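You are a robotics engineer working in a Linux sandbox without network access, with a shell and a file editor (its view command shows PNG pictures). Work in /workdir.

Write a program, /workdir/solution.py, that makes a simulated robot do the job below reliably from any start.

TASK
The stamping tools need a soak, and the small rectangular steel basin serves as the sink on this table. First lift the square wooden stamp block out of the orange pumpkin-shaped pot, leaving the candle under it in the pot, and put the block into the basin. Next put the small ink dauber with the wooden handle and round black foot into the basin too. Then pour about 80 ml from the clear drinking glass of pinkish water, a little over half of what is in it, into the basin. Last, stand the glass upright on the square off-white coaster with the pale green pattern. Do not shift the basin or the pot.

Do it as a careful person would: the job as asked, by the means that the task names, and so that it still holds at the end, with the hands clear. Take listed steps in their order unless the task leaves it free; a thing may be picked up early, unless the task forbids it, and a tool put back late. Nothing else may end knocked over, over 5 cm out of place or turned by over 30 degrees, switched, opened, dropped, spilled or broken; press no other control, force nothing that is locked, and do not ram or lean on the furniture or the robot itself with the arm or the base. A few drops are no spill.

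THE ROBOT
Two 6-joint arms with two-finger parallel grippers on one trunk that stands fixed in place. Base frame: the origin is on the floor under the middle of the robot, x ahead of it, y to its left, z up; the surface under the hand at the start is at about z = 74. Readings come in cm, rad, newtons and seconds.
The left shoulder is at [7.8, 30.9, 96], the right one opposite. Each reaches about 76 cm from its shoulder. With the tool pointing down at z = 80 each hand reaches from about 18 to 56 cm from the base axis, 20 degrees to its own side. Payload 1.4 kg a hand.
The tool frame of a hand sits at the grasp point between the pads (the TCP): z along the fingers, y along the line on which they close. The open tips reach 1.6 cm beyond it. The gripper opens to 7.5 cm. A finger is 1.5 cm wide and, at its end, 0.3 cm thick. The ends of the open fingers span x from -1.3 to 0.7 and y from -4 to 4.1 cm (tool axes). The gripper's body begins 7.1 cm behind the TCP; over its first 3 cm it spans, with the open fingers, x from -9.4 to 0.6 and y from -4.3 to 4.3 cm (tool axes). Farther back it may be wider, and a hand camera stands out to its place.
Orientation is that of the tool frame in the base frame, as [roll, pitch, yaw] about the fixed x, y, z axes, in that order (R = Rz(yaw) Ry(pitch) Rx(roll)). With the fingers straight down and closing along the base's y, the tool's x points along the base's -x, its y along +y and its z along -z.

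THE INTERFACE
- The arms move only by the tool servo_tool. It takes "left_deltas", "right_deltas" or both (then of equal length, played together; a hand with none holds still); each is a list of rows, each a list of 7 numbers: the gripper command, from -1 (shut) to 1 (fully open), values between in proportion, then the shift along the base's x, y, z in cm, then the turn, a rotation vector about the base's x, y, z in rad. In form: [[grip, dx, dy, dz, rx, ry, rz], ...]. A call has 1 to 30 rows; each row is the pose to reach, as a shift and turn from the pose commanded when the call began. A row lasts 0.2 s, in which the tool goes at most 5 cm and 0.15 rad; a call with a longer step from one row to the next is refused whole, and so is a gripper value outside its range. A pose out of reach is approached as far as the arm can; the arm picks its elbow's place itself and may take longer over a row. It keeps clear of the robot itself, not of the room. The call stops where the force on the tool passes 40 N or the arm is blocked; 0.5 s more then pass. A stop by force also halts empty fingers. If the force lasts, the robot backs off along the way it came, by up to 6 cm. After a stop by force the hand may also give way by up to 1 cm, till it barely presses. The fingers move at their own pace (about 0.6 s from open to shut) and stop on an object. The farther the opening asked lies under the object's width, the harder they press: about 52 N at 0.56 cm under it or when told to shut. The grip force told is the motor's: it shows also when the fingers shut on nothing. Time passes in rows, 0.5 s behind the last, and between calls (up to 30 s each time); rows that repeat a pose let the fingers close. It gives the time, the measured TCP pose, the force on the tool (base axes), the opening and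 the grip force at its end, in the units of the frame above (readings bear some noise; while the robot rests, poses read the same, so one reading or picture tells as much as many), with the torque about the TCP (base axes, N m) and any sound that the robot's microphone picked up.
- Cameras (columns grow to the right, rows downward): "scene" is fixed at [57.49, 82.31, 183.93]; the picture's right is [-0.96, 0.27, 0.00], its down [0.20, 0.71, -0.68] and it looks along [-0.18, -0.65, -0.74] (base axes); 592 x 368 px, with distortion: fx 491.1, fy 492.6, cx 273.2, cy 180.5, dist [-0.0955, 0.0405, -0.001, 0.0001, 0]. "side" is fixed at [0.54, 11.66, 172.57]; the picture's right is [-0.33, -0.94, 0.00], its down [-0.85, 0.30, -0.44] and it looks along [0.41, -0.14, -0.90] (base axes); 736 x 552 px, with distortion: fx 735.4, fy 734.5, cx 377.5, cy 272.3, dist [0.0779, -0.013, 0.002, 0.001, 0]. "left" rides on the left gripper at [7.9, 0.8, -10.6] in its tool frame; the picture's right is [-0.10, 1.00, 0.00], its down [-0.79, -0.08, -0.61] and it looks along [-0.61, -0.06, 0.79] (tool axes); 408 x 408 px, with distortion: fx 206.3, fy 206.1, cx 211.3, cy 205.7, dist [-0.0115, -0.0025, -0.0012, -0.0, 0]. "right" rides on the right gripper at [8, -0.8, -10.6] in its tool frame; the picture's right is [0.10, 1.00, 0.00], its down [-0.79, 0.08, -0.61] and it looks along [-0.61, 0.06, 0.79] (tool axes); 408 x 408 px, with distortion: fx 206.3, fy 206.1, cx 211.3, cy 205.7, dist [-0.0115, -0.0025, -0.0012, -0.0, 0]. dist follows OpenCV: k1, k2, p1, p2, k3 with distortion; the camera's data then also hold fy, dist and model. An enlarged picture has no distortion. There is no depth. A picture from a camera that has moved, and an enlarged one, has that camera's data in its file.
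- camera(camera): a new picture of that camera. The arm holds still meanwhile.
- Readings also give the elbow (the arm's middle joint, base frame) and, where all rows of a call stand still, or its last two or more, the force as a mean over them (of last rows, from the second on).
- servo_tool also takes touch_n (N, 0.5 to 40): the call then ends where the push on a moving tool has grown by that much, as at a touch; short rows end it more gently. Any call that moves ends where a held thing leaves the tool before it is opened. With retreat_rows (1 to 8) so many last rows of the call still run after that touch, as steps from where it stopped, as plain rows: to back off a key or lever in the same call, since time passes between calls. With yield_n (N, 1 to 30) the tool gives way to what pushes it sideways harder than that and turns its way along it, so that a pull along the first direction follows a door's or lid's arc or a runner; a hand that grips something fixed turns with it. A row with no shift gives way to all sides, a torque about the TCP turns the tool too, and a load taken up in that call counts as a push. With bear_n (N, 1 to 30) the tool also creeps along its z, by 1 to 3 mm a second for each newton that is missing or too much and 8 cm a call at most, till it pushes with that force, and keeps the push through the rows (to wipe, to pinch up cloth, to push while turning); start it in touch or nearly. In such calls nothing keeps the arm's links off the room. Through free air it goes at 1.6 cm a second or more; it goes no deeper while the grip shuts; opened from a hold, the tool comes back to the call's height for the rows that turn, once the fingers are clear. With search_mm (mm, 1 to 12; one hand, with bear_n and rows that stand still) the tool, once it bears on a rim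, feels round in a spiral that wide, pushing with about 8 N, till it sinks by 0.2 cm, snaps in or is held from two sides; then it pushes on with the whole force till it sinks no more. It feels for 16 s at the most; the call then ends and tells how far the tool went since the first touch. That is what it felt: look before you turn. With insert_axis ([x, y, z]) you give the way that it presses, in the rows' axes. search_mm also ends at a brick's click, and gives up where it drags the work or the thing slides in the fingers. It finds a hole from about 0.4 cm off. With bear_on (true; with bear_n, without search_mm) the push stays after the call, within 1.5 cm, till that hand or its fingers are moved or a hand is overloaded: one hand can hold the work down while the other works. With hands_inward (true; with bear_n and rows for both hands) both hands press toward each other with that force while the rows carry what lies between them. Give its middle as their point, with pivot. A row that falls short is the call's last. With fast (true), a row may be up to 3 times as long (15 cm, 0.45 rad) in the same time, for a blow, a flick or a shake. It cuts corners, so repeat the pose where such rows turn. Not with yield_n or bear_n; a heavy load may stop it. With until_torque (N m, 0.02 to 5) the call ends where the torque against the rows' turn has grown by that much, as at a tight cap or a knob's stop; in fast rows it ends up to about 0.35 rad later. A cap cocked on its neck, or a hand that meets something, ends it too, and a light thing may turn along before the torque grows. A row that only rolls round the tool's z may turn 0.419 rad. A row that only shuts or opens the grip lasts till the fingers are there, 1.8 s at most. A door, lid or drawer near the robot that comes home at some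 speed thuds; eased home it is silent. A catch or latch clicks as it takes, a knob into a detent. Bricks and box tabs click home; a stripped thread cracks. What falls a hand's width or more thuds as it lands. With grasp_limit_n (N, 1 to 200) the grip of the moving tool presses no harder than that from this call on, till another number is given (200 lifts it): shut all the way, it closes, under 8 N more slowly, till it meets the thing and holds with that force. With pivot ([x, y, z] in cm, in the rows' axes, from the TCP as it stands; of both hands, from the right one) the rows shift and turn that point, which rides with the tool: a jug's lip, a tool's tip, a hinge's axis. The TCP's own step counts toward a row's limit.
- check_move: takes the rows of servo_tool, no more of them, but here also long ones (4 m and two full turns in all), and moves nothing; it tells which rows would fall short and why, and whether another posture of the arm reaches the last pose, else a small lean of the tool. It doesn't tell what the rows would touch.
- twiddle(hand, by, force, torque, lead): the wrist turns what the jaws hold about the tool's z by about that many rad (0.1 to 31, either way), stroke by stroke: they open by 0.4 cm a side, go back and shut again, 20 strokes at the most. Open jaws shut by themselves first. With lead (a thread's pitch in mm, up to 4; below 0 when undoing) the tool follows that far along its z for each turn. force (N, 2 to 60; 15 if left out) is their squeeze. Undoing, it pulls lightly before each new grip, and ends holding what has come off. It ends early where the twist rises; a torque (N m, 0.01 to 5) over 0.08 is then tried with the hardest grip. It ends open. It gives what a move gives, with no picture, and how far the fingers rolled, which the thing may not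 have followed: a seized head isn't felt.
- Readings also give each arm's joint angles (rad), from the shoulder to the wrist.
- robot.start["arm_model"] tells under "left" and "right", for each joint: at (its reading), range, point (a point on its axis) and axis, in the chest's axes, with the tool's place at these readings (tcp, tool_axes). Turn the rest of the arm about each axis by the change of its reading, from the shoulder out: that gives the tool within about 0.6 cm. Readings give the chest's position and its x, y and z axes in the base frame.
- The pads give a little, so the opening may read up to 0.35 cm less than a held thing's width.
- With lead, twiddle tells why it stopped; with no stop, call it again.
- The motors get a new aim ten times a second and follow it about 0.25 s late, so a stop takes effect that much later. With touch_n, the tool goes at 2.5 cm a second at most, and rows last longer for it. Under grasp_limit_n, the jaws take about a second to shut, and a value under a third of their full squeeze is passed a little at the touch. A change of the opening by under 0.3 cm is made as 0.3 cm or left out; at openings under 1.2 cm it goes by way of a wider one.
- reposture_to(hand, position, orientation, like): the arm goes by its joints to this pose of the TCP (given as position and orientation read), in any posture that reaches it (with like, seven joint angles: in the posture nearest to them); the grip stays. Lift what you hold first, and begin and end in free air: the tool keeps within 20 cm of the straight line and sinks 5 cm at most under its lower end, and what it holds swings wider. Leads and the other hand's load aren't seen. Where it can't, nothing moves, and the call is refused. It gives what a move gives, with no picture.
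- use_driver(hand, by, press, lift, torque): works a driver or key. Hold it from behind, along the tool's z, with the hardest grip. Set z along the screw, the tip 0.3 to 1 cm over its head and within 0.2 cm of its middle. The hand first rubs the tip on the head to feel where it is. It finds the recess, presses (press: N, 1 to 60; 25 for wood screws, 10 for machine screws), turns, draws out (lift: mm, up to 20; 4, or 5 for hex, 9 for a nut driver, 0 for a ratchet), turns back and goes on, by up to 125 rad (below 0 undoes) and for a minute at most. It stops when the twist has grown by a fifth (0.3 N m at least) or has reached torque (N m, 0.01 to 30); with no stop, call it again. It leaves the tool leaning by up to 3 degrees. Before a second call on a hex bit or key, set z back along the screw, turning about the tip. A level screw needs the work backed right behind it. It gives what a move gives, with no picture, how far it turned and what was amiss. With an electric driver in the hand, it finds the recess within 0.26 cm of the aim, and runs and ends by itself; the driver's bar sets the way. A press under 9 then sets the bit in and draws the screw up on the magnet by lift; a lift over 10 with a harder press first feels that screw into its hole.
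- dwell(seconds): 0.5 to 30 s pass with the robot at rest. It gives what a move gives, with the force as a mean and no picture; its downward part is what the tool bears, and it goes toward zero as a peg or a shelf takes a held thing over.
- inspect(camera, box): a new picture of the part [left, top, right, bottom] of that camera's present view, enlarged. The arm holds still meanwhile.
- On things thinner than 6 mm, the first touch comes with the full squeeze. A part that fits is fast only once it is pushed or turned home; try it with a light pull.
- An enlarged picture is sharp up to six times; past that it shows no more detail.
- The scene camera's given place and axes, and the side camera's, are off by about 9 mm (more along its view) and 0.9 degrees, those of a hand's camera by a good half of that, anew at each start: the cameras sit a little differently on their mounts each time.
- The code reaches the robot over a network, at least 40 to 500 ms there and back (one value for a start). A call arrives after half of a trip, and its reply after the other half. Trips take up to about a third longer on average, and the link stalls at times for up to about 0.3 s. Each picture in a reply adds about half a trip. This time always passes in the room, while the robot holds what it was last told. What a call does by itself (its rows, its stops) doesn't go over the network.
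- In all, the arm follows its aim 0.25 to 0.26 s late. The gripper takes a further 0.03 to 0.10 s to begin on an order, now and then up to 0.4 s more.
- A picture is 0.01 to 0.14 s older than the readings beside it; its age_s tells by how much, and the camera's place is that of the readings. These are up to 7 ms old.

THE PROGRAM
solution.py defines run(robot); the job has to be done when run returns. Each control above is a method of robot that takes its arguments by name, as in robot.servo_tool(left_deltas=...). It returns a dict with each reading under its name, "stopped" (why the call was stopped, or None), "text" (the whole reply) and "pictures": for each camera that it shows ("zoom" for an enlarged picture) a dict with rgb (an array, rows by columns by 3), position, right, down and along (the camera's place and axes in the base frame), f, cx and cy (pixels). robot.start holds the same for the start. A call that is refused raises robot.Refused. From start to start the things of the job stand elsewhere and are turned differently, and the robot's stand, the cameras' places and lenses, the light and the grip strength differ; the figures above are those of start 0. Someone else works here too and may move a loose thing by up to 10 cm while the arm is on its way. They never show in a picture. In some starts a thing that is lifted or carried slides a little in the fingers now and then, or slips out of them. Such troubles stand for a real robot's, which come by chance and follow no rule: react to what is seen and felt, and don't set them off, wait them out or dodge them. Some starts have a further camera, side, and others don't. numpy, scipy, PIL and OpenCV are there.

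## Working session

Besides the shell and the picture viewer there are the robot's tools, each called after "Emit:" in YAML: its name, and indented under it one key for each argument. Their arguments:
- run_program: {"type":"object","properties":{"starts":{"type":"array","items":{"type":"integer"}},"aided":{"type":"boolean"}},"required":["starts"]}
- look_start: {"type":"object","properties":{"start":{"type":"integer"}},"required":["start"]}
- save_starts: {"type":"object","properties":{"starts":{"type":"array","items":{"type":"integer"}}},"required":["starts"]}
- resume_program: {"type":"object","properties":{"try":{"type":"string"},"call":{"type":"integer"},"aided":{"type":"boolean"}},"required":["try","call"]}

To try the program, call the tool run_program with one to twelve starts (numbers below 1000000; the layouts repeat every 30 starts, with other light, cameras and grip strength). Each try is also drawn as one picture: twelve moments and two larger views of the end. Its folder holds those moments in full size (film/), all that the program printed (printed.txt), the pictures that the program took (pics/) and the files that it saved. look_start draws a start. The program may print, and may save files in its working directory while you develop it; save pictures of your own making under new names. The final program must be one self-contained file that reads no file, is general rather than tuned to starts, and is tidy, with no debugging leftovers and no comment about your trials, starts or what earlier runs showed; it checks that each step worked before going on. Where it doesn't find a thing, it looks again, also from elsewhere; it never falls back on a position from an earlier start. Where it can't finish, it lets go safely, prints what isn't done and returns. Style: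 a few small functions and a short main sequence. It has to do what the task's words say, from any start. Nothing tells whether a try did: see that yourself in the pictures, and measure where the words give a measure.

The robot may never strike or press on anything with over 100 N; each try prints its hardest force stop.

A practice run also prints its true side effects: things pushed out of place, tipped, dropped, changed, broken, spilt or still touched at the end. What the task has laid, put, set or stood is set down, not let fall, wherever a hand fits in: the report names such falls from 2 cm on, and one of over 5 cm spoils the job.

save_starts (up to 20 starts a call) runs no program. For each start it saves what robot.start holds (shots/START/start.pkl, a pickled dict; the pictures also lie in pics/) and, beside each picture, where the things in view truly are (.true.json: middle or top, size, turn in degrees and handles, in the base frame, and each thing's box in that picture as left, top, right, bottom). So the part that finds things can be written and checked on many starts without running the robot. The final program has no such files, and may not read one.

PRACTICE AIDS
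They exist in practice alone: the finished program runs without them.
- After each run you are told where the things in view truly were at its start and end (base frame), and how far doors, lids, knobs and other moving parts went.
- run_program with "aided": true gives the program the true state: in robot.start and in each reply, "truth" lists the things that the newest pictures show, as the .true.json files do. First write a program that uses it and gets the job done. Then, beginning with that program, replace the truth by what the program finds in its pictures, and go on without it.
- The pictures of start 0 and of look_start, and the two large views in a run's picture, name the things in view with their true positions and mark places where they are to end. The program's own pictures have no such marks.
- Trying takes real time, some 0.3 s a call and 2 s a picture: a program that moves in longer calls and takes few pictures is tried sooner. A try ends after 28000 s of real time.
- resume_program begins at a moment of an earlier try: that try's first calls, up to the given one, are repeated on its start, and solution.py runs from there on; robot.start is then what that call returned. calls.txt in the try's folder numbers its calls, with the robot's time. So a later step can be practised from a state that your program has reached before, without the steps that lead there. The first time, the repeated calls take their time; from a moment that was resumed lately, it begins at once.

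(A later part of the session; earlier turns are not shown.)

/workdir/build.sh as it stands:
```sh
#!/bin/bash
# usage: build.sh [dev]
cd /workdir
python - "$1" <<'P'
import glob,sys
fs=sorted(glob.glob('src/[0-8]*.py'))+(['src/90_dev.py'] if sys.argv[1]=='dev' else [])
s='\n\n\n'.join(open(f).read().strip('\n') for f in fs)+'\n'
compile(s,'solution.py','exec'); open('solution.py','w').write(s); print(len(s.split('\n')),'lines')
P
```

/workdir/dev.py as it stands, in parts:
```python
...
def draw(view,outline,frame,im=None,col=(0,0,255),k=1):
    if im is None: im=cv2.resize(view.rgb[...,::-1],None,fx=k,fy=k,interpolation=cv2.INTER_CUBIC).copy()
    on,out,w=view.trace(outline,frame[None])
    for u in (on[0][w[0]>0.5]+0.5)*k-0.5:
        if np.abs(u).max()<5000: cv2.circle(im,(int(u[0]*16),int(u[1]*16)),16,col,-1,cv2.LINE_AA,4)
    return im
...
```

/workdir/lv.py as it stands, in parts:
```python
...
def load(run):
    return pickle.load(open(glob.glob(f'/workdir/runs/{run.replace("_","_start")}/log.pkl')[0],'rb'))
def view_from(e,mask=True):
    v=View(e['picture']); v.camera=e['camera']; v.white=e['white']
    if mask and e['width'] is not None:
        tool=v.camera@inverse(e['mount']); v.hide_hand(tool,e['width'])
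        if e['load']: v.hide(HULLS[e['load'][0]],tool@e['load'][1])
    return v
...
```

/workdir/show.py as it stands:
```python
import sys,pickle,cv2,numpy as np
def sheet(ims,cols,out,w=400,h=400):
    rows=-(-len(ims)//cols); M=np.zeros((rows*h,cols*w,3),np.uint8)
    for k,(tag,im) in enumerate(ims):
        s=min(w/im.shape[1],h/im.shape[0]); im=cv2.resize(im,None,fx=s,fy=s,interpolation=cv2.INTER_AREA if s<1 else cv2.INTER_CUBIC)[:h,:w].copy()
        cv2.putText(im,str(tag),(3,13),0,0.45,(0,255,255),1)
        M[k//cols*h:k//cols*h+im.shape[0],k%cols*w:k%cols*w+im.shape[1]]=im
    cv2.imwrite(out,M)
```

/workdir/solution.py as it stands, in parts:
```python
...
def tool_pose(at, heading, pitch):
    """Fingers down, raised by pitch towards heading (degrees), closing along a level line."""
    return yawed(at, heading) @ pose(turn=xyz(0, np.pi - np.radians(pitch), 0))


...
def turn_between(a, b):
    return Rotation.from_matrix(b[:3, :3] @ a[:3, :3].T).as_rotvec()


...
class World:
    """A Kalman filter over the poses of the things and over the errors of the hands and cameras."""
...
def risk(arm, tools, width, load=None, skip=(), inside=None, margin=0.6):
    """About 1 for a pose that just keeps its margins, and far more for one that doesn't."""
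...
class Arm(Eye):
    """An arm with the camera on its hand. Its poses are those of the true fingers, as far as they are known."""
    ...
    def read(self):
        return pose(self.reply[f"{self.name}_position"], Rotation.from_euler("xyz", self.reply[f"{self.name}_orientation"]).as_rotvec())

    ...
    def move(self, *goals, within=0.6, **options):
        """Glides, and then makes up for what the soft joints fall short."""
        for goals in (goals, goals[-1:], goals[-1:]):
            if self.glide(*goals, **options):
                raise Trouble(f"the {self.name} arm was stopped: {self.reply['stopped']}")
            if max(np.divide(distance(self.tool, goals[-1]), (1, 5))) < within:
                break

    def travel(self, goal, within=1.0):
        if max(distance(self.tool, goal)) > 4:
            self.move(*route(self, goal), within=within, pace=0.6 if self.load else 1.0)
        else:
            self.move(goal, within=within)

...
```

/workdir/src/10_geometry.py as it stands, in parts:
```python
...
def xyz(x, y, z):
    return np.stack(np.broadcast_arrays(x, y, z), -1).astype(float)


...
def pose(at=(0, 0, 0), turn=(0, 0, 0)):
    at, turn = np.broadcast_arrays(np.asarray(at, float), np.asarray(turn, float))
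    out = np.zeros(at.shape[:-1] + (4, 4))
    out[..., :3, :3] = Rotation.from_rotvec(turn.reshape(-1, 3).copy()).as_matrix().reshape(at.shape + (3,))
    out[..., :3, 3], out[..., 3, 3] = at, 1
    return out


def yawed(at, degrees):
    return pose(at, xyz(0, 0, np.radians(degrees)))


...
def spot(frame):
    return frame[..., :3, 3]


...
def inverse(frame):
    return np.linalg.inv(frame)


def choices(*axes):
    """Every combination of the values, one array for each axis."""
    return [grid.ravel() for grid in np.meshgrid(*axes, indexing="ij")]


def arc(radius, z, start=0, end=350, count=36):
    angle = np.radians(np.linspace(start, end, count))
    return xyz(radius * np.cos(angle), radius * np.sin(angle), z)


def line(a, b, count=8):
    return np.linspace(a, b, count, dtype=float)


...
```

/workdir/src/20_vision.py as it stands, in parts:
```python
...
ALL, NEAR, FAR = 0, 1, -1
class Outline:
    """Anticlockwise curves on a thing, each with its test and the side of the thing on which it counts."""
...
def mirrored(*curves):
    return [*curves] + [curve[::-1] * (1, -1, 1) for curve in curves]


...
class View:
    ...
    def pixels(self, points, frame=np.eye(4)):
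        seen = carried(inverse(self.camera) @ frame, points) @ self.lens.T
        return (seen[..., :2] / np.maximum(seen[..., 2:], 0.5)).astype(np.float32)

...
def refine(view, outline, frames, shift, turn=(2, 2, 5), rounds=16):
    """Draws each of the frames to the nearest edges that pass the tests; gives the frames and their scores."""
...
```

View /workdir/v/a.png

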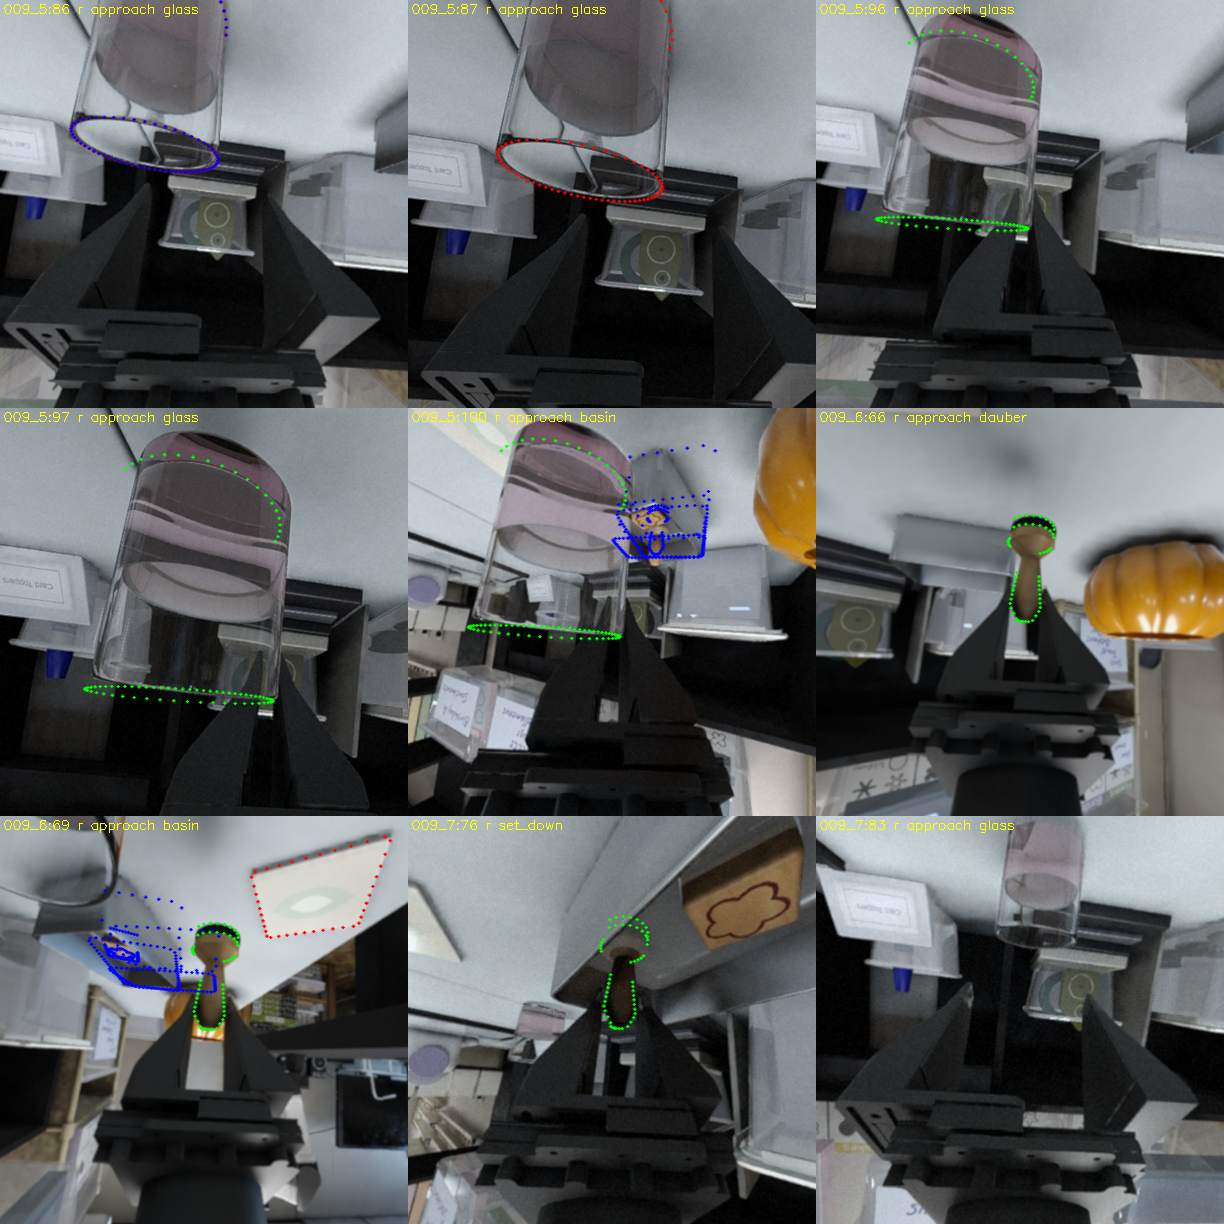

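```bash
cd /workdir; ./build.sh >/dev/null; cat >> solution.py <<'E'


def run(robot):
    np.set_printoptions(precision=2, suppress=True, linewidth=200)
    out = open('log.txt', 'w')
    world = World(); a = Arm(robot, world, 'right')
    cmd = np.zeros(3)
    def say(tag, o):
        print('%-10s t%5.1f' % (tag, o['clock']), np.array(o['right_position']) - p0 - cmd, np.degrees(turn_between(R0, a.read)), 'q', np.degrees(np.array(o['right_joint angles']) - q0), file=out)
    def step(d, n=1, tag='', pre=()):
        nonlocal cmd
        rows = [[1, *r, 0, 0, 0] for r in pre] + [[1, *(np.array(d, float) * (k + 1) / n), 0, 0, 0] for k in range(n)]
        a.reply = robot.servo_tool(right_deltas=np.array(rows, float).tolist()); cmd = cmd + d; say(tag + str(d), a.reply)
    def wait(s):
        a.reply = robot.dwell(seconds=s); say('  wait', a.reply)
    p0 = np.array(a.reply['right_position']); q0 = np.array(a.reply['right_joint angles']); R0 = a.read
    step([16, 0, -8], 8); wait(0.5); wait(0.5); wait(1); wait(3)
    step([0, 0, -4], 5); wait(0.5); wait(2)
    for k in range(3): step([0, 0, -0.2]); wait(1)
    for k in range(6): step([0, 0, 0.2]); wait(1)
    step([0, 0, 4], 5); wait(0.5); wait(2)
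    step([0, 0, 0]); step([0, 0, 0])
    step([0, 0, -4], 20); wait(0.5); wait(2)
    step([0, 0, 4], 20); wait(0.5); wait(2)
    step([0, 4, 0], 5); wait(0.5); wait(2)
    step([0, -4, 0], 5); wait(0.5); wait(2)
    step([4, 0, 0], 5); wait(0.5); wait(2)
    step([-4, 0, 0], 5); wait(0.5); wait(2)
    print(a.reply['text'], file=out)
    out.close()
E
```

```text
(no output)
```

Emit:
run_program:
  starts: [5]
  aided: true

```text
start 5: the program ran to its end; ended at 80 s after 49 calls; force stops 0; side effects: none; picture: runs/010_start5/film.png
truly, at the start (base frame, cm): flower rubber stamp middle [42.0, 15.0, 82.7], turned 0.0 degrees; cleaner tank middle [50.0, -5.7, 77.0], turned 10.0 degrees; ink dauber middle [44.9, -15.6, 77.5], turned -95.0 degrees; dye cup middle [50.4, -30.1, 78.6], turned 155.0 degrees; coaster blank middle [33.9, -16.7, 74.3], turned 90.0 degrees; stamp set middle [64.8, -32.4, 119.1], turned -90.0 degrees; pumpkin bowl middle [42.0, 15.0, 79.8], turned 0.0 degrees; pillar candle middle [42.0, 15.0, 78.0], turned 0.0 degrees; folder wallet middle [63.8, -6.2, 116.7], turned -90.0 degrees; right paper tower top drawer middle [45.7, -30.3, 61.2], slid to 0.0 (shut 0.0, open 27.0)
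truly, at the end (base frame, cm): flower rubber stamp middle [42.0, 15.0, 82.7], turned 0.0 degrees; cleaner tank middle [50.0, -5.7, 77.0], turned 10.0 degrees; ink dauber middle [44.9, -15.6, 77.5], turned -95.0 degrees; dye cup middle [50.4, -30.1, 78.6], turned 155.0 degrees; coaster blank middle [33.9, -16.7, 74.3], turned 90.0 degrees; right paper tower top drawer middle [45.7, -30.3, 61.2], slid to 0.0 (shut 0.0, open 27.0); stamp set middle [65.0, -32.4, 119.1], turned -90.0 degrees; pumpkin bowl middle [42.0, 15.0, 79.8], turned 0.0 degrees; pillar candle middle [42.0, 15.0, 78.0], turned 0.0 degrees; folder wallet middle [63.8, -6.2, 116.7], turned -90.0 degrees; note block middle [67.8, 2.0, 81.1], turned -90.0 degrees; tape runner middle [83.5, -22.0, 88.8], turned -90.0 degrees; right paper tower sixth drawer middle [45.7, -30.3, 52.4], slid to 0.0 (shut 0.0, open 27.0); magnetic platform middle [82.5, -24.0, 75.1], turned -90.0 degrees; tape tub middle [86.5, -24.0, 87.3], turned -90.0 degrees; spacer plate middle [85.0, -24.0, 76.8], turned -89.0 degrees
truly, parts that move: right paper tower top drawer slides from 0 (shut) to 270 (open) mm: 0 at the start, 0 to 0 on the way, 0 at the end; right paper tower sixth drawer slides from 0 (shut) to 270 (open) mm: 0 at the start, 0 to 0 on the way, 0 at the end
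```

```bash
cd /workdir; cut -c1-140 runs/010_start5/log.txt | head -64
```

```text
[16, 0, -8] t  2.2 [-1.19  0.09  0.15] [-0.23  2.41  0.01] q [ -1.38  41.65   0.   -45.49   6.19   0.11  -1.43]
  wait     t  3.4 [-0.18  0.15  0.43] [-0.  -0.4 -0. ] q [ -1.38  41.6    0.   -46.35   4.47   0.11  -1.43]
  wait     t  4.5 [-0.18  0.14  0.42] [-0.  -0.4 -0. ] q [ -1.38  41.6    0.   -46.35   4.47   0.11  -1.43]
  wait     t  6.1 [-0.17  0.13  0.41] [-0.  -0.4 -0. ] q [ -1.38  41.6    0.   -46.47   4.47   0.11  -1.43]
  wait     t  9.7 [-0.18  0.11  0.39] [-0.   -0.29 -0.11] q [ -1.38  41.6    0.   -46.47   4.47   0.11  -1.43]
[0, 0, -4] t 11.3 [0.15 0.08 0.81] [ 0.05 -1.03 -0.11] q [ -1.49  39.88   0.   -35.18  -5.73   0.11  -1.43]
  wait     t 12.4 [0.15 0.07 0.81] [-0.06 -0.97 -0.11] q [ -1.49  39.88   0.   -35.18  -5.73   0.11  -1.43]
  wait     t 15.0 [0.14 0.06 0.79] [-0.06 -0.97 -0.11] q [ -1.49  39.88   0.   -35.18  -5.73   0.11  -1.43]
[0, 0, -0.2] t 15.8 [0.14 0.09 0.72] [-0.06 -0.92 -0.  ] q [ -1.38  39.88   0.   -34.55  -6.25   0.11  -1.43]
  wait     t 17.4 [0.13 0.07 0.72] [-0.   -0.8  -0.11] q [ -1.49  39.88   0.   -34.55  -6.13   0.11  -1.43]
[0, 0, -0.2] t 18.2 [0.1  0.08 0.75] [-0.   -0.92 -0.11] q [ -1.49  39.88   0.   -34.09  -6.65   0.11  -1.43]
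  wait     t 19.8 [0.09 0.08 0.74] [-0.   -0.8  -0.11] q [ -1.49  39.88   0.   -34.09  -6.65   0.11  -1.43]
[0, 0, -0.2] t 20.6 [0.14 0.08 0.75] [-0.   -0.92 -0.11] q [ -1.49  39.76   0.   -33.58  -7.1    0.11  -1.43]
  wait     t 22.1 [0.13 0.08 0.73] [-0.   -0.92 -0.11] q [ -1.49  39.76   0.   -33.58  -7.1    0.11  -1.43]
[0, 0, 0.2] t 22.9 [0.14 0.08 0.54] [-0.   -0.8  -0.11] q [ -1.49  39.88   0.   -33.69  -7.05   0.11  -1.43]
  wait     t 24.6 [0.15 0.07 0.53] [-0.   -0.8  -0.11] q [ -1.49  39.88   0.   -33.69  -7.05   0.11  -1.43]
[0, 0, 0.2] t 25.4 [0.03 0.08 0.38] [-0.06 -0.57 -0.11] q [ -1.49  39.99   0.   -33.86  -6.65   0.11  -1.43]
  wait     t 27.0 [0.04 0.07 0.38] [-0.06 -0.57 -0.11] q [ -1.49  39.99   0.   -33.86  -6.65   0.11  -1.43]
[0, 0, 0.2] t 27.8 [-0.03  0.08  0.21] [-0.   -0.4  -0.06] q [ -1.49  39.99   0.   -33.86  -6.53   0.11  -1.43]
  wait     t 29.4 [-0.02  0.07  0.21] [-0.   -0.4  -0.06] q [ -1.49  39.99   0.   -33.86  -6.53   0.11  -1.43]
[0, 0, 0.2] t 30.1 [-0.07  0.08  0.12] [-0.   -0.29 -0.06] q [ -1.49  40.05   0.   -34.38  -6.02   0.11  -1.43]
  wait     t 31.7 [-0.06  0.07  0.13] [-0.   -0.29 -0.06] q [ -1.49  40.05   0.   -34.38  -6.02   0.11  -1.43]
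[0, 0, 0.2] t 32.5 [-0.11  0.06  0.1 ] [-0.06 -0.17 -0.11] q [ -1.49  40.05   0.   -34.78  -5.5    0.11  -1.43]
  wait     t 34.1 [-0.1   0.06  0.1 ] [-0.06 -0.17 -0.11] q [ -1.49  40.05   0.   -34.78  -5.5    0.11  -1.43]
[0, 0, 0.2] t 34.9 [-0.13 -0.01 -0.  ] [-0.06  0.   -0.11] q [ -1.49  40.16   0.   -35.07  -5.1    0.11  -1.43]
  wait     t 36.5 [-0.09  0.02  0.05] [-0.   -0.23 -0.11] q [ -1.49  40.16   0.   -35.29  -5.1    0.11  -1.43]
[0, 0, 4]  t 38.1 [-0.18  0.04 -0.9 ] [ 0.    0.29 -0.11] q [ -1.49  42.17   0.   -45.78   3.9    0.11  -1.43]
  wait     t 39.2 [-0.17  0.05 -0.89] [ 0.    0.23 -0.11] q [ -1.49  42.17   0.   -45.78   3.9    0.11  -1.43]
  wait     t 41.9 [-0.17  0.05 -0.88] [ 0.    0.23 -0.11] q [ -1.49  42.17   0.   -45.78   3.9    0.11  -1.43]
[0, 0, 0]  t 42.7 [-0.17  0.04 -0.88] [ 0.    0.23 -0.11] q [ -1.49  42.17   0.   -45.78   3.9    0.11  -1.43]
[0, 0, 0]  t 43.5 [-0.16  0.04 -0.88] [ 0.    0.23 -0.11] q [ -1.49  42.17   0.   -45.78   3.9    0.11  -1.43]
[0, 0, -4] t 48.0 [-0.09  0.04 -0.26] [-0.   -0.4  -0.11] q [ -1.49  39.88   0.   -33.98  -6.25   0.11  -1.43]
  wait     t 49.1 [-0.09  0.04 -0.26] [-0.   -0.4  -0.11] q [ -1.49  39.88   0.   -33.98  -6.25   0.11  -1.43]
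  wait     t 51.7 [-0.1   0.04 -0.27] [-0.   -0.4  -0.11] q [ -1.49  39.88   0.   -33.98  -6.25   0.11  -1.43]
[0, 0, 4]  t 56.3 [-0.17  0.02 -0.94] [ 0.    0.29 -0.11] q [ -1.49  42.06   0.   -45.55   3.67   0.11  -1.43]
  wait     t 57.4 [-0.16  0.02 -0.93] [ 0.    0.17 -0.11] q [ -1.49  42.06   0.   -45.55   3.67   0.11  -1.43]
  wait     t 60.0 [-0.16  0.02 -0.92] [ 0.    0.17 -0.11] q [ -1.49  42.06   0.   -45.55   3.67   0.11  -1.43]
[0, 4, 0]  t 61.7 [-0.33 -0.19 -0.73] [-0.   -0.29  0.18] q [  2.98  42.06   0.   -46.18   3.78   0.     2.86]
  wait     t 62.8 [-0.32 -0.19 -0.73] [ 0.06 -0.29  0.18] q [  2.98  42.06   0.   -46.18   3.78   0.     2.86]
  wait     t 65.4 [-0.32 -0.18 -0.72] [ 0.06 -0.29  0.18] q [  3.09  42.06   0.   -46.18   3.78   0.     2.86]
[0, -4, 0] t 67.0 [-0.15  0.18 -0.94] [0. 0. 0.] q [ -1.32  41.65   0.   -44.86   3.15   0.11  -1.32]
  wait     t 68.1 [-0.15  0.18 -0.94] [0. 0. 0.] q [ -1.32  41.65   0.   -44.86   3.15   0.11  -1.32]
  wait     t 70.7 [-0.15  0.17 -0.94] [-0.    0.   -0.11] q [ -1.32  41.65   0.   -44.86   3.15   0.11  -1.32]
[4, 0, 0]  t 71.5 [-4.12  0.16 -0.93] [0. 0. 0.] q [ -1.38  41.88   0.   -45.26   3.38   0.11  -1.32]
  wait     t 72.6 [-4.12  0.15 -0.92] [0. 0. 0.] q [ -1.38  41.88   0.   -45.26   3.38   0.11  -1.32]
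  wait     t 75.2 [-4.11  0.14 -0.92] [0. 0. 0.] q [ -1.38  41.88   0.   -45.26   3.38   0.11  -1.32]
[-4, 0, 0] t 76.8 [-4.48 -0.06 -1.52] [-0.11  1.09  0.  ] q [ -1.32  28.36   0.   -20.05  -7.22   0.11  -1.43]
  wait     t 77.9 [-4.51 -0.06 -1.55] [-0.11  1.2   0.  ] q [ -1.32  28.36   0.   -20.    -7.22   0.11  -1.32]
  wait     t 80.4 [-4.49 -0.06 -1.52] [-0.17  1.09  0.  ] q [ -1.32  28.36   0.   -20.    -7.22   0.11  -1.32]
clock: 80.4
left_position: [29.36, 41.68, 100.94]
left_orientation: [3.133, 0.002, -3.138]
left_ft_force: [-0.3, -0.8, 0.2]
left_mean force: [0.06, -0.13, 0.05]
left_ft_torque: [0.0, 0.0, -0.03]
left_width: 7.51
left_grasp_force: 0.0
left_joint angles: [-0.394, 0.112, 0.0, 1.59, 1.435, 1.578, -0.391]
left_elbow: [10.6, 31.9, 122.19]
right_position: [44.63, -27.56, 92.33]
right_orientation: [-3.132, -0.026, 3.14]
right_ft_force: [-0.9, -1.2, -1.3]
right_mean force: [-1.78, 0.05, -2.63]
right_ft_torque: [0.01, 0.02, 0.0]
```

```bash
cd /workdir; python - <<'E'
s=open('solution.py').read()
s=s.replace("    p0 = np.array(a.reply['right_position']); q0","    a.travel(tool_pose((36,-22,99),10,30)); a.move(tool_pose((36,-22,99),10,30), within=0.1)\n    p0 = np.array(a.reply['right_position']); q0")
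s=s.replace("step([16, 0, -8], 8)","step([8, 0, -6], 6)")
open('solution.py','w').write(s)
E
python - <<'E'
from dev import *
from types import SimpleNamespace as NS
a=NS(name='right',world=World())
print(risk(a,tool_pose(np.array([(36,-22,99),(44,-22,93),(48,-22,93),(44,-18,89)]),10,30),7.5,margin=2))
E
```

```text
[0.   0.   0.35 0.  ]
```

Emit:
run_program:
  starts: [5]
  aided: true

```text
start 5: the program ran to its end; ended at 85 s after 51 calls; force stops 0; side effects: none; picture: runs/011_start5/film.png
truly, at the start (base frame, cm): flower rubber stamp middle [42.0, 15.0, 82.7], turned 0.0 degrees; cleaner tank middle [50.0, -5.7, 77.0], turned 10.0 degrees; ink dauber middle [44.9, -15.6, 77.5], turned -95.0 degrees; dye cup middle [50.4, -30.1, 78.6], turned 155.0 degrees; coaster blank middle [33.9, -16.7, 74.3], turned 90.0 degrees; stamp set middle [64.8, -32.4, 119.1], turned -90.0 degrees; pumpkin bowl middle [42.0, 15.0, 79.8], turned 0.0 degrees; pillar candle middle [42.0, 15.0, 78.0], turned 0.0 degrees; folder wallet middle [63.8, -6.2, 116.7], turned -90.0 degrees; right paper tower top drawer middle [45.7, -30.3, 61.2], slid to 0.0 (shut 0.0, open 27.0)
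truly, at the end (base frame, cm): flower rubber stamp middle [42.0, 15.0, 82.7], turned 0.0 degrees; cleaner tank middle [50.0, -5.7, 77.0], turned 10.0 degrees; ink dauber middle [44.9, -15.6, 77.5], turned -95.0 degrees; dye cup middle [50.4, -30.1, 78.6], turned 155.0 degrees; coaster blank middle [33.9, -16.7, 74.3], turned 90.0 degrees; folder wallet middle [63.8, -6.2, 116.7], turned -90.0 degrees; stamp set middle [64.8, -32.4, 119.1], turned -90.0 degrees; right paper tower top drawer middle [45.7, -30.3, 61.2], slid to 0.0 (shut 0.0, open 27.0); note block middle [67.8, 2.0, 81.1], turned -90.0 degrees; pumpkin bowl middle [42.0, 15.0, 79.8], turned 0.0 degrees; pillar candle middle [42.0, 15.0, 78.0], turned 0.0 degrees; tape runner middle [83.5, -22.0, 88.8], turned -90.0 degrees; ribbon spool middle [73.0, 1.5, 76.0], turned -90.0 degrees; magnetic platform middle [82.5, -24.0, 75.1], turned -90.0 degrees; right paper tower sixth drawer middle [45.7, -30.3, 52.4], slid to 0.0 (shut 0.0, open 27.0); tape tub middle [86.5, -24.0, 87.3], turned -90.0 degrees
truly, parts that move: right paper tower top drawer slides from 0 (shut) to 270 (open) mm: 0 at the start, 0 to 0 on the way, 0 at the end; right paper tower sixth drawer slides from 0 (shut) to 270 (open) mm: 0 at the start, 0 to 0 on the way, 0 at the end
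```

```bash
cd /workdir; cut -c1-140 runs/011_start5/log.txt | head -49 | awk '!/wait/ || NR<8'
```

```text
[8, 0, -6] t  5.7 [-0.11  0.02  0.3 ] [ 0.   -0.   -0.17] q [ -3.5   18.22   0.    -4.93 -13.41  -1.66  -2.92]
  wait     t  6.8 [-0.11  0.01  0.3 ] [ 0.   -0.   -0.17] q [ -3.61  18.22   0.    -4.93 -13.41  -1.66  -2.92]
  wait     t  7.9 [-0.1   0.01  0.31] [ 0.   -0.   -0.17] q [ -3.61  18.22   0.    -4.93 -13.41  -1.66  -2.92]
  wait     t  9.5 [-0.09  0.01  0.32] [ 0.   -0.   -0.17] q [ -3.61  18.22   0.    -4.93 -13.41  -1.66  -2.92]
  wait     t 13.1 [-0.06  0.    0.33] [ 0.   -0.   -0.17] q [ -3.61  18.22   0.    -4.98 -13.41  -1.66  -2.92]
[0, 0, -4] t 14.7 [0.32 0.1  0.97] [ 0.17 -0.96 -0.23] q [ -3.61  20.63   0.     0.57 -22.17  -1.66  -2.98]
  wait     t 15.8 [0.41 0.09 0.95] [ 0.18 -1.07 -0.23] q [ -3.61  20.74   0.     0.57 -22.4   -1.66  -2.98]
[0, 0, -0.2] t 19.2 [0.44 0.11 0.96] [ 0.18 -1.07 -0.23] q [ -3.61  20.91   0.     0.69 -22.69  -1.66  -2.98]
[0, 0, -0.2] t 21.6 [0.45 0.08 0.96] [ 0.17 -0.96 -0.23] q [ -3.61  21.14   0.     0.97 -23.09  -1.66  -2.98]
[0, 0, -0.2] t 24.0 [0.39 0.07 1.  ] [ 0.18 -1.07 -0.23] q [ -3.61  21.14   0.     1.38 -23.61  -1.66  -2.98]
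[0, 0, 0.2] t 26.4 [0.38 0.05 0.8 ] [ 0.19 -1.07 -0.06] q [ -3.61  21.14   0.     1.38 -23.61  -1.78  -3.09]
[0, 0, 0.2] t 28.7 [0.37 0.07 0.59] [ 0.19 -1.07 -0.06] q [ -3.61  21.14   0.     1.38 -23.61  -1.78  -3.09]
[0, 0, 0.2] t 31.2 [0.22 0.06 0.36] [ 0.12 -0.68 -0.11] q [ -3.61  21.14   0.     1.38 -23.32  -1.78  -3.09]
[0, 0, 0.2] t 33.6 [0.12 0.01 0.1 ] [ 0.07 -0.4  -0.11] q [ -3.61  21.14   0.     1.38 -22.98  -1.78  -3.09]
[0, 0, 0.2] t 36.0 [ 0.08  0.   -0.03] [ 0.03 -0.17 -0.06] q [ -3.61  21.14   0.     1.2  -22.57  -1.78  -3.09]
[0, 0, 0.2] t 38.4 [ 0.12 -0.01 -0.06] [ 0.03 -0.17 -0.06] q [ -3.72  21.03   0.     0.8  -22.12  -1.78  -3.09]
[0, 0, 4]  t 41.6 [ 0.23 -0.02 -0.21] [-0.11 -0.02 -0.18] q [ -3.72  18.85   0.    -5.79 -13.12  -1.78  -3.21]
[0, 0, 0]  t 46.1 [ 0.26 -0.02 -0.18] [ 0.01 -0.06 -0.11] q [ -3.72  18.85   0.    -5.9  -13.12  -1.78  -3.21]
[0, 0, 0]  t 46.9 [ 0.27 -0.02 -0.17] [ 0.01 -0.06 -0.11] q [ -3.72  18.85   0.    -5.9  -13.12  -1.78  -3.21]
[0, 0, -4] t 51.5 [0.35 0.07 0.88] [ 0.17 -0.96 -0.  ] q [ -3.61  20.23   0.    -0.23 -21.08  -1.78  -3.09]
[0, 0, 4]  t 59.8 [ 0.19  0.03 -0.26] [-0.1  -0.02 -0.06] q [ -3.72  18.85   0.    -5.73 -13.18  -1.78  -3.21]
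[0, 4, 0]  t 65.1 [ 0.17 -0.11  0.37] [ 0.38 -0.75  0.26] q [  2.29  20.05   0.    -8.31 -12.38   0.92   1.89]
[0, -4, 0] t 70.4 [0.29 0.14 0.21] [ 0.05 -0.28 -0.17] q [ -3.5   18.62   0.    -6.47 -12.49  -1.66  -2.92]
[4, 0, 0]  t 75.7 [0.14 0.13 0.47] [ 0.26 -0.94 -0.17] q [ -4.7   26.01   0.   -15.93 -11.12  -2.35  -3.9 ]
[-4, 0, 0] t 81.0 [ 0.29 -0.13  0.22] [ 0.21 -0.08  0.23] q [ -4.13  18.62   0.    -6.47 -12.32  -2.35  -3.61]
```

```bash
cd /workdir; python - <<'E'
from lv import *
ims=[]
for r in ('009_1','009_3'):
    L=load(r); k=[i for i,e in enumerate(L) if e['step']=='approach glass'][0]
    Z=[e for e in L[k:] if e['picture']['f']>210 or e['picture']['rgb'].shape[0]!=408]
    print([(e['n'],e['step'],round(e['picture']['f'])) for e in Z])
    for e in [Z[i] for i in (0,1,5,7,8,-1)]: ims.append((f"{r}:{e['n']}",e['picture']['rgb'][...,::-1]))
sheet(ims,4,'v/a.png',380,380)
E
```

```text
[(84, 'approach glass', 420), (88, 'approach glass', 338), (98, 'approach glass', 356), (102, 'approach basin', 576), (112, 'approach basin', 356), (117, 'approach basin', 355), (120, 'approach basin', 354), (124, 'approach basin', 355), (129, 'approach coaster', 592), (133, 'approach coaster', 375), (144, 'set_down ', 434)]
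[(87, 'approach glass', 486), (90, 'approach glass', 347), (99, 'approach glass', 327), (105, 'approach basin', 493), (109, 'approach basin', 241), (112, 'approach basin', 327), (118, 'approach basin', 328), (121, 'approach basin', 328), (125, 'approach basin', 327), (128, 'approach coaster', 576), (131, 'approach coaster', 357), (143, 'set_down ', 471)]
```

View /workdir/v/a.png

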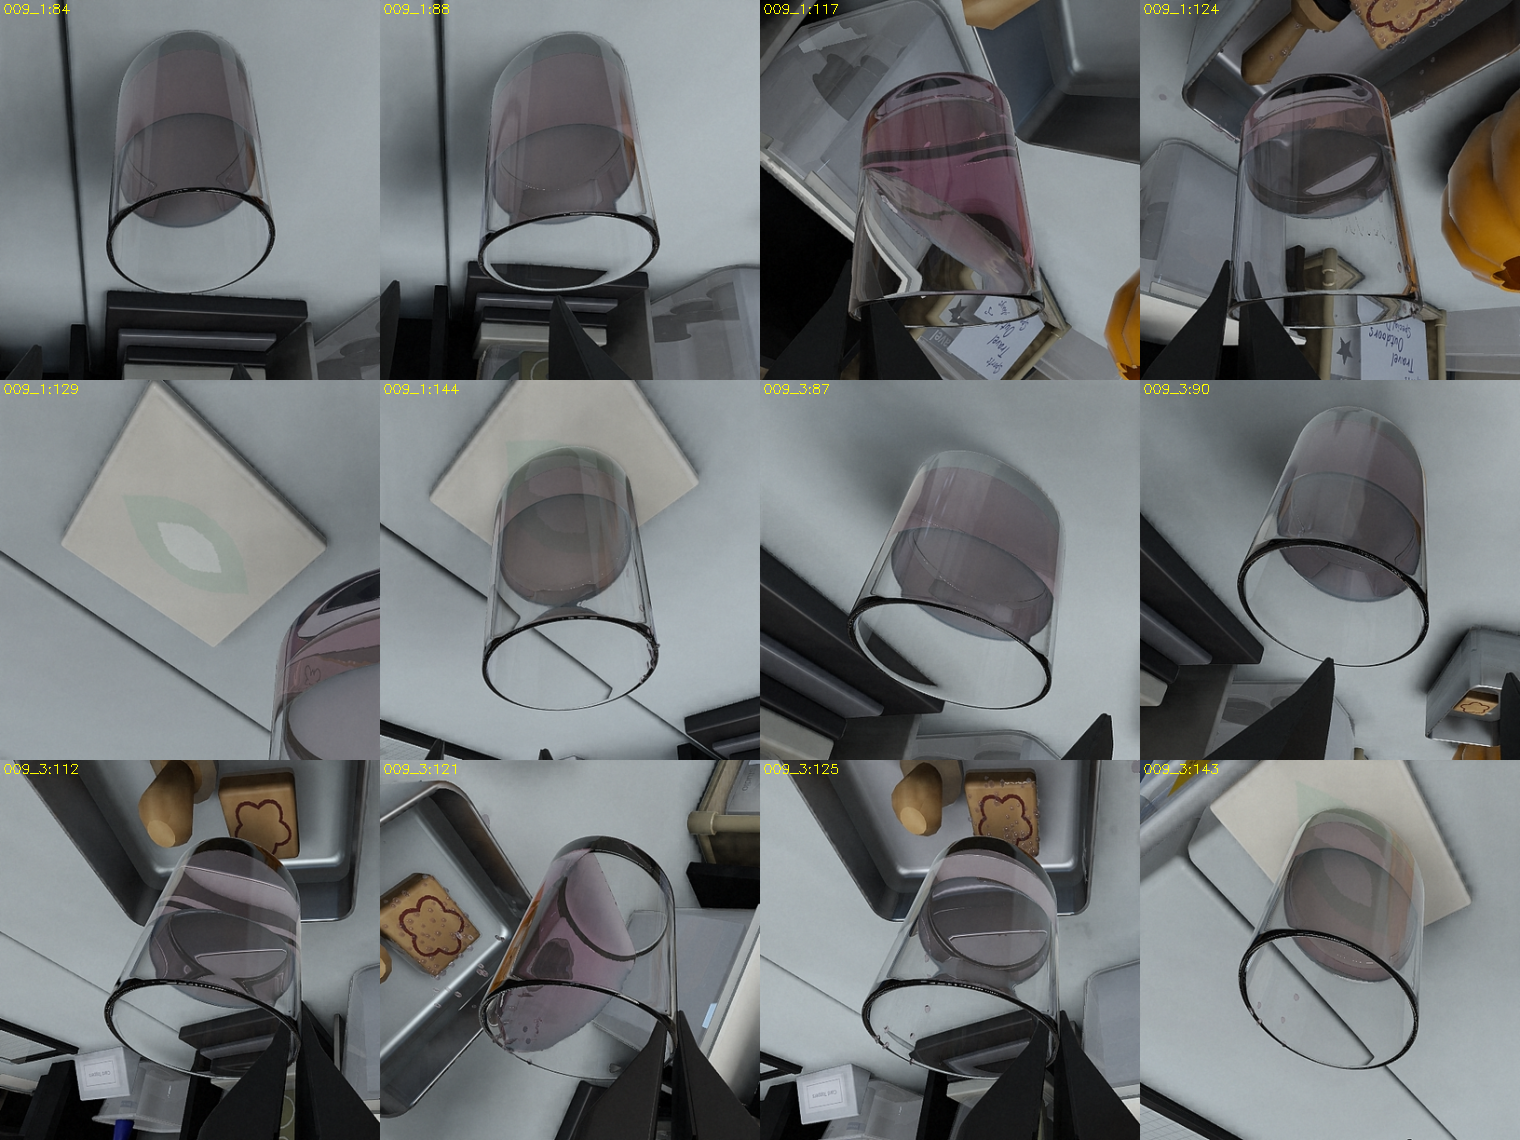

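```bash
cd /workdir; cat > d3.py <<'E'
from lv import *
G=Outline(0.14,(any_line,ALL,[arc(3.85,9.1,0,354,60)]),(any_line,ALL,mirrored(line((0.93,3.75,8.6),(0.93,3.75,1.5),14))),(pink_inside,ALL,[arc(3.5,1.0,-70,70,16)]))
ims=[]
for r,ns in (('009_1',(84,98,124)),('009_3',(87,99)),('009_5',(87,97)),('009_7',(83,)),('009_1',(144,))):
  for e in load(r):
    if e['n'] in ns:
        v=view_from(dict(e,load=None))
        if e['load']: f0=v.camera@inverse(e['mount'])@e['load'][1]
        else: f0=e['at']['glass']
        s=spot(inverse(f0)@v.camera); f0=f0@yawed((0,0,0),np.degrees(np.arctan2(s[1],s[0])))
        st=f0@pose(xyz(*choices([-.7,0,.7],[-.7,0,.7],[-.7,0,.7])))
        fr,sc=refine(v,G,st,0.5,(3,3,0.1)); f=fr[np.argmax(sc)]
        d=inverse(f0)@f; print(r,e['n'],sc.max().round(2),spot(d),np.degrees(turn_between(pose(),d)))
        im=draw(v,G,f)
        for u in v.pixels(arc(3.85,0,-76,76,16),f): cv2.circle(im,(int(u[0]),int(u[1])),1,(0,255,0),-1)
        ims.append((f"{r}:{e['n']}",im))
sheet(ims,3,'v/a.png',408,408)
E
python d3.py
```

```text
009_1 84 0.66 [-0.05  1.53  0.19] [2.88 2.03 0.  ]
009_1 98 0.54 [-0.7   0.43 -1.55] [ 1.02  0.53 -0.  ]
009_1 124 0.6 [-1.01  0.45 -0.31] [1.36 1.08 0.  ]
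009_3 87 0.59 [-0.39 -0.83 -0.05] [-0.39  2.43  0.  ]
009_3 99 0.62 [-0.34 -0.31  0.02] [-0.94  1.34  0.  ]
009_5 87 0.69 [-0.37 -0.48 -0.56] [-3.28  0.47  0.  ]
009_5 97 0.59 [-1.45 -0.69 -0.02] [-4.62  3.25  0.  ]
009_7 83 0.42 [ 0.21 -2.22 -1.16] [-3.13 -3.5  -0.  ]
009_1 144 0.73 [-0.76  0.78 -0.1 ] [2.17 4.14 0.  ]
```

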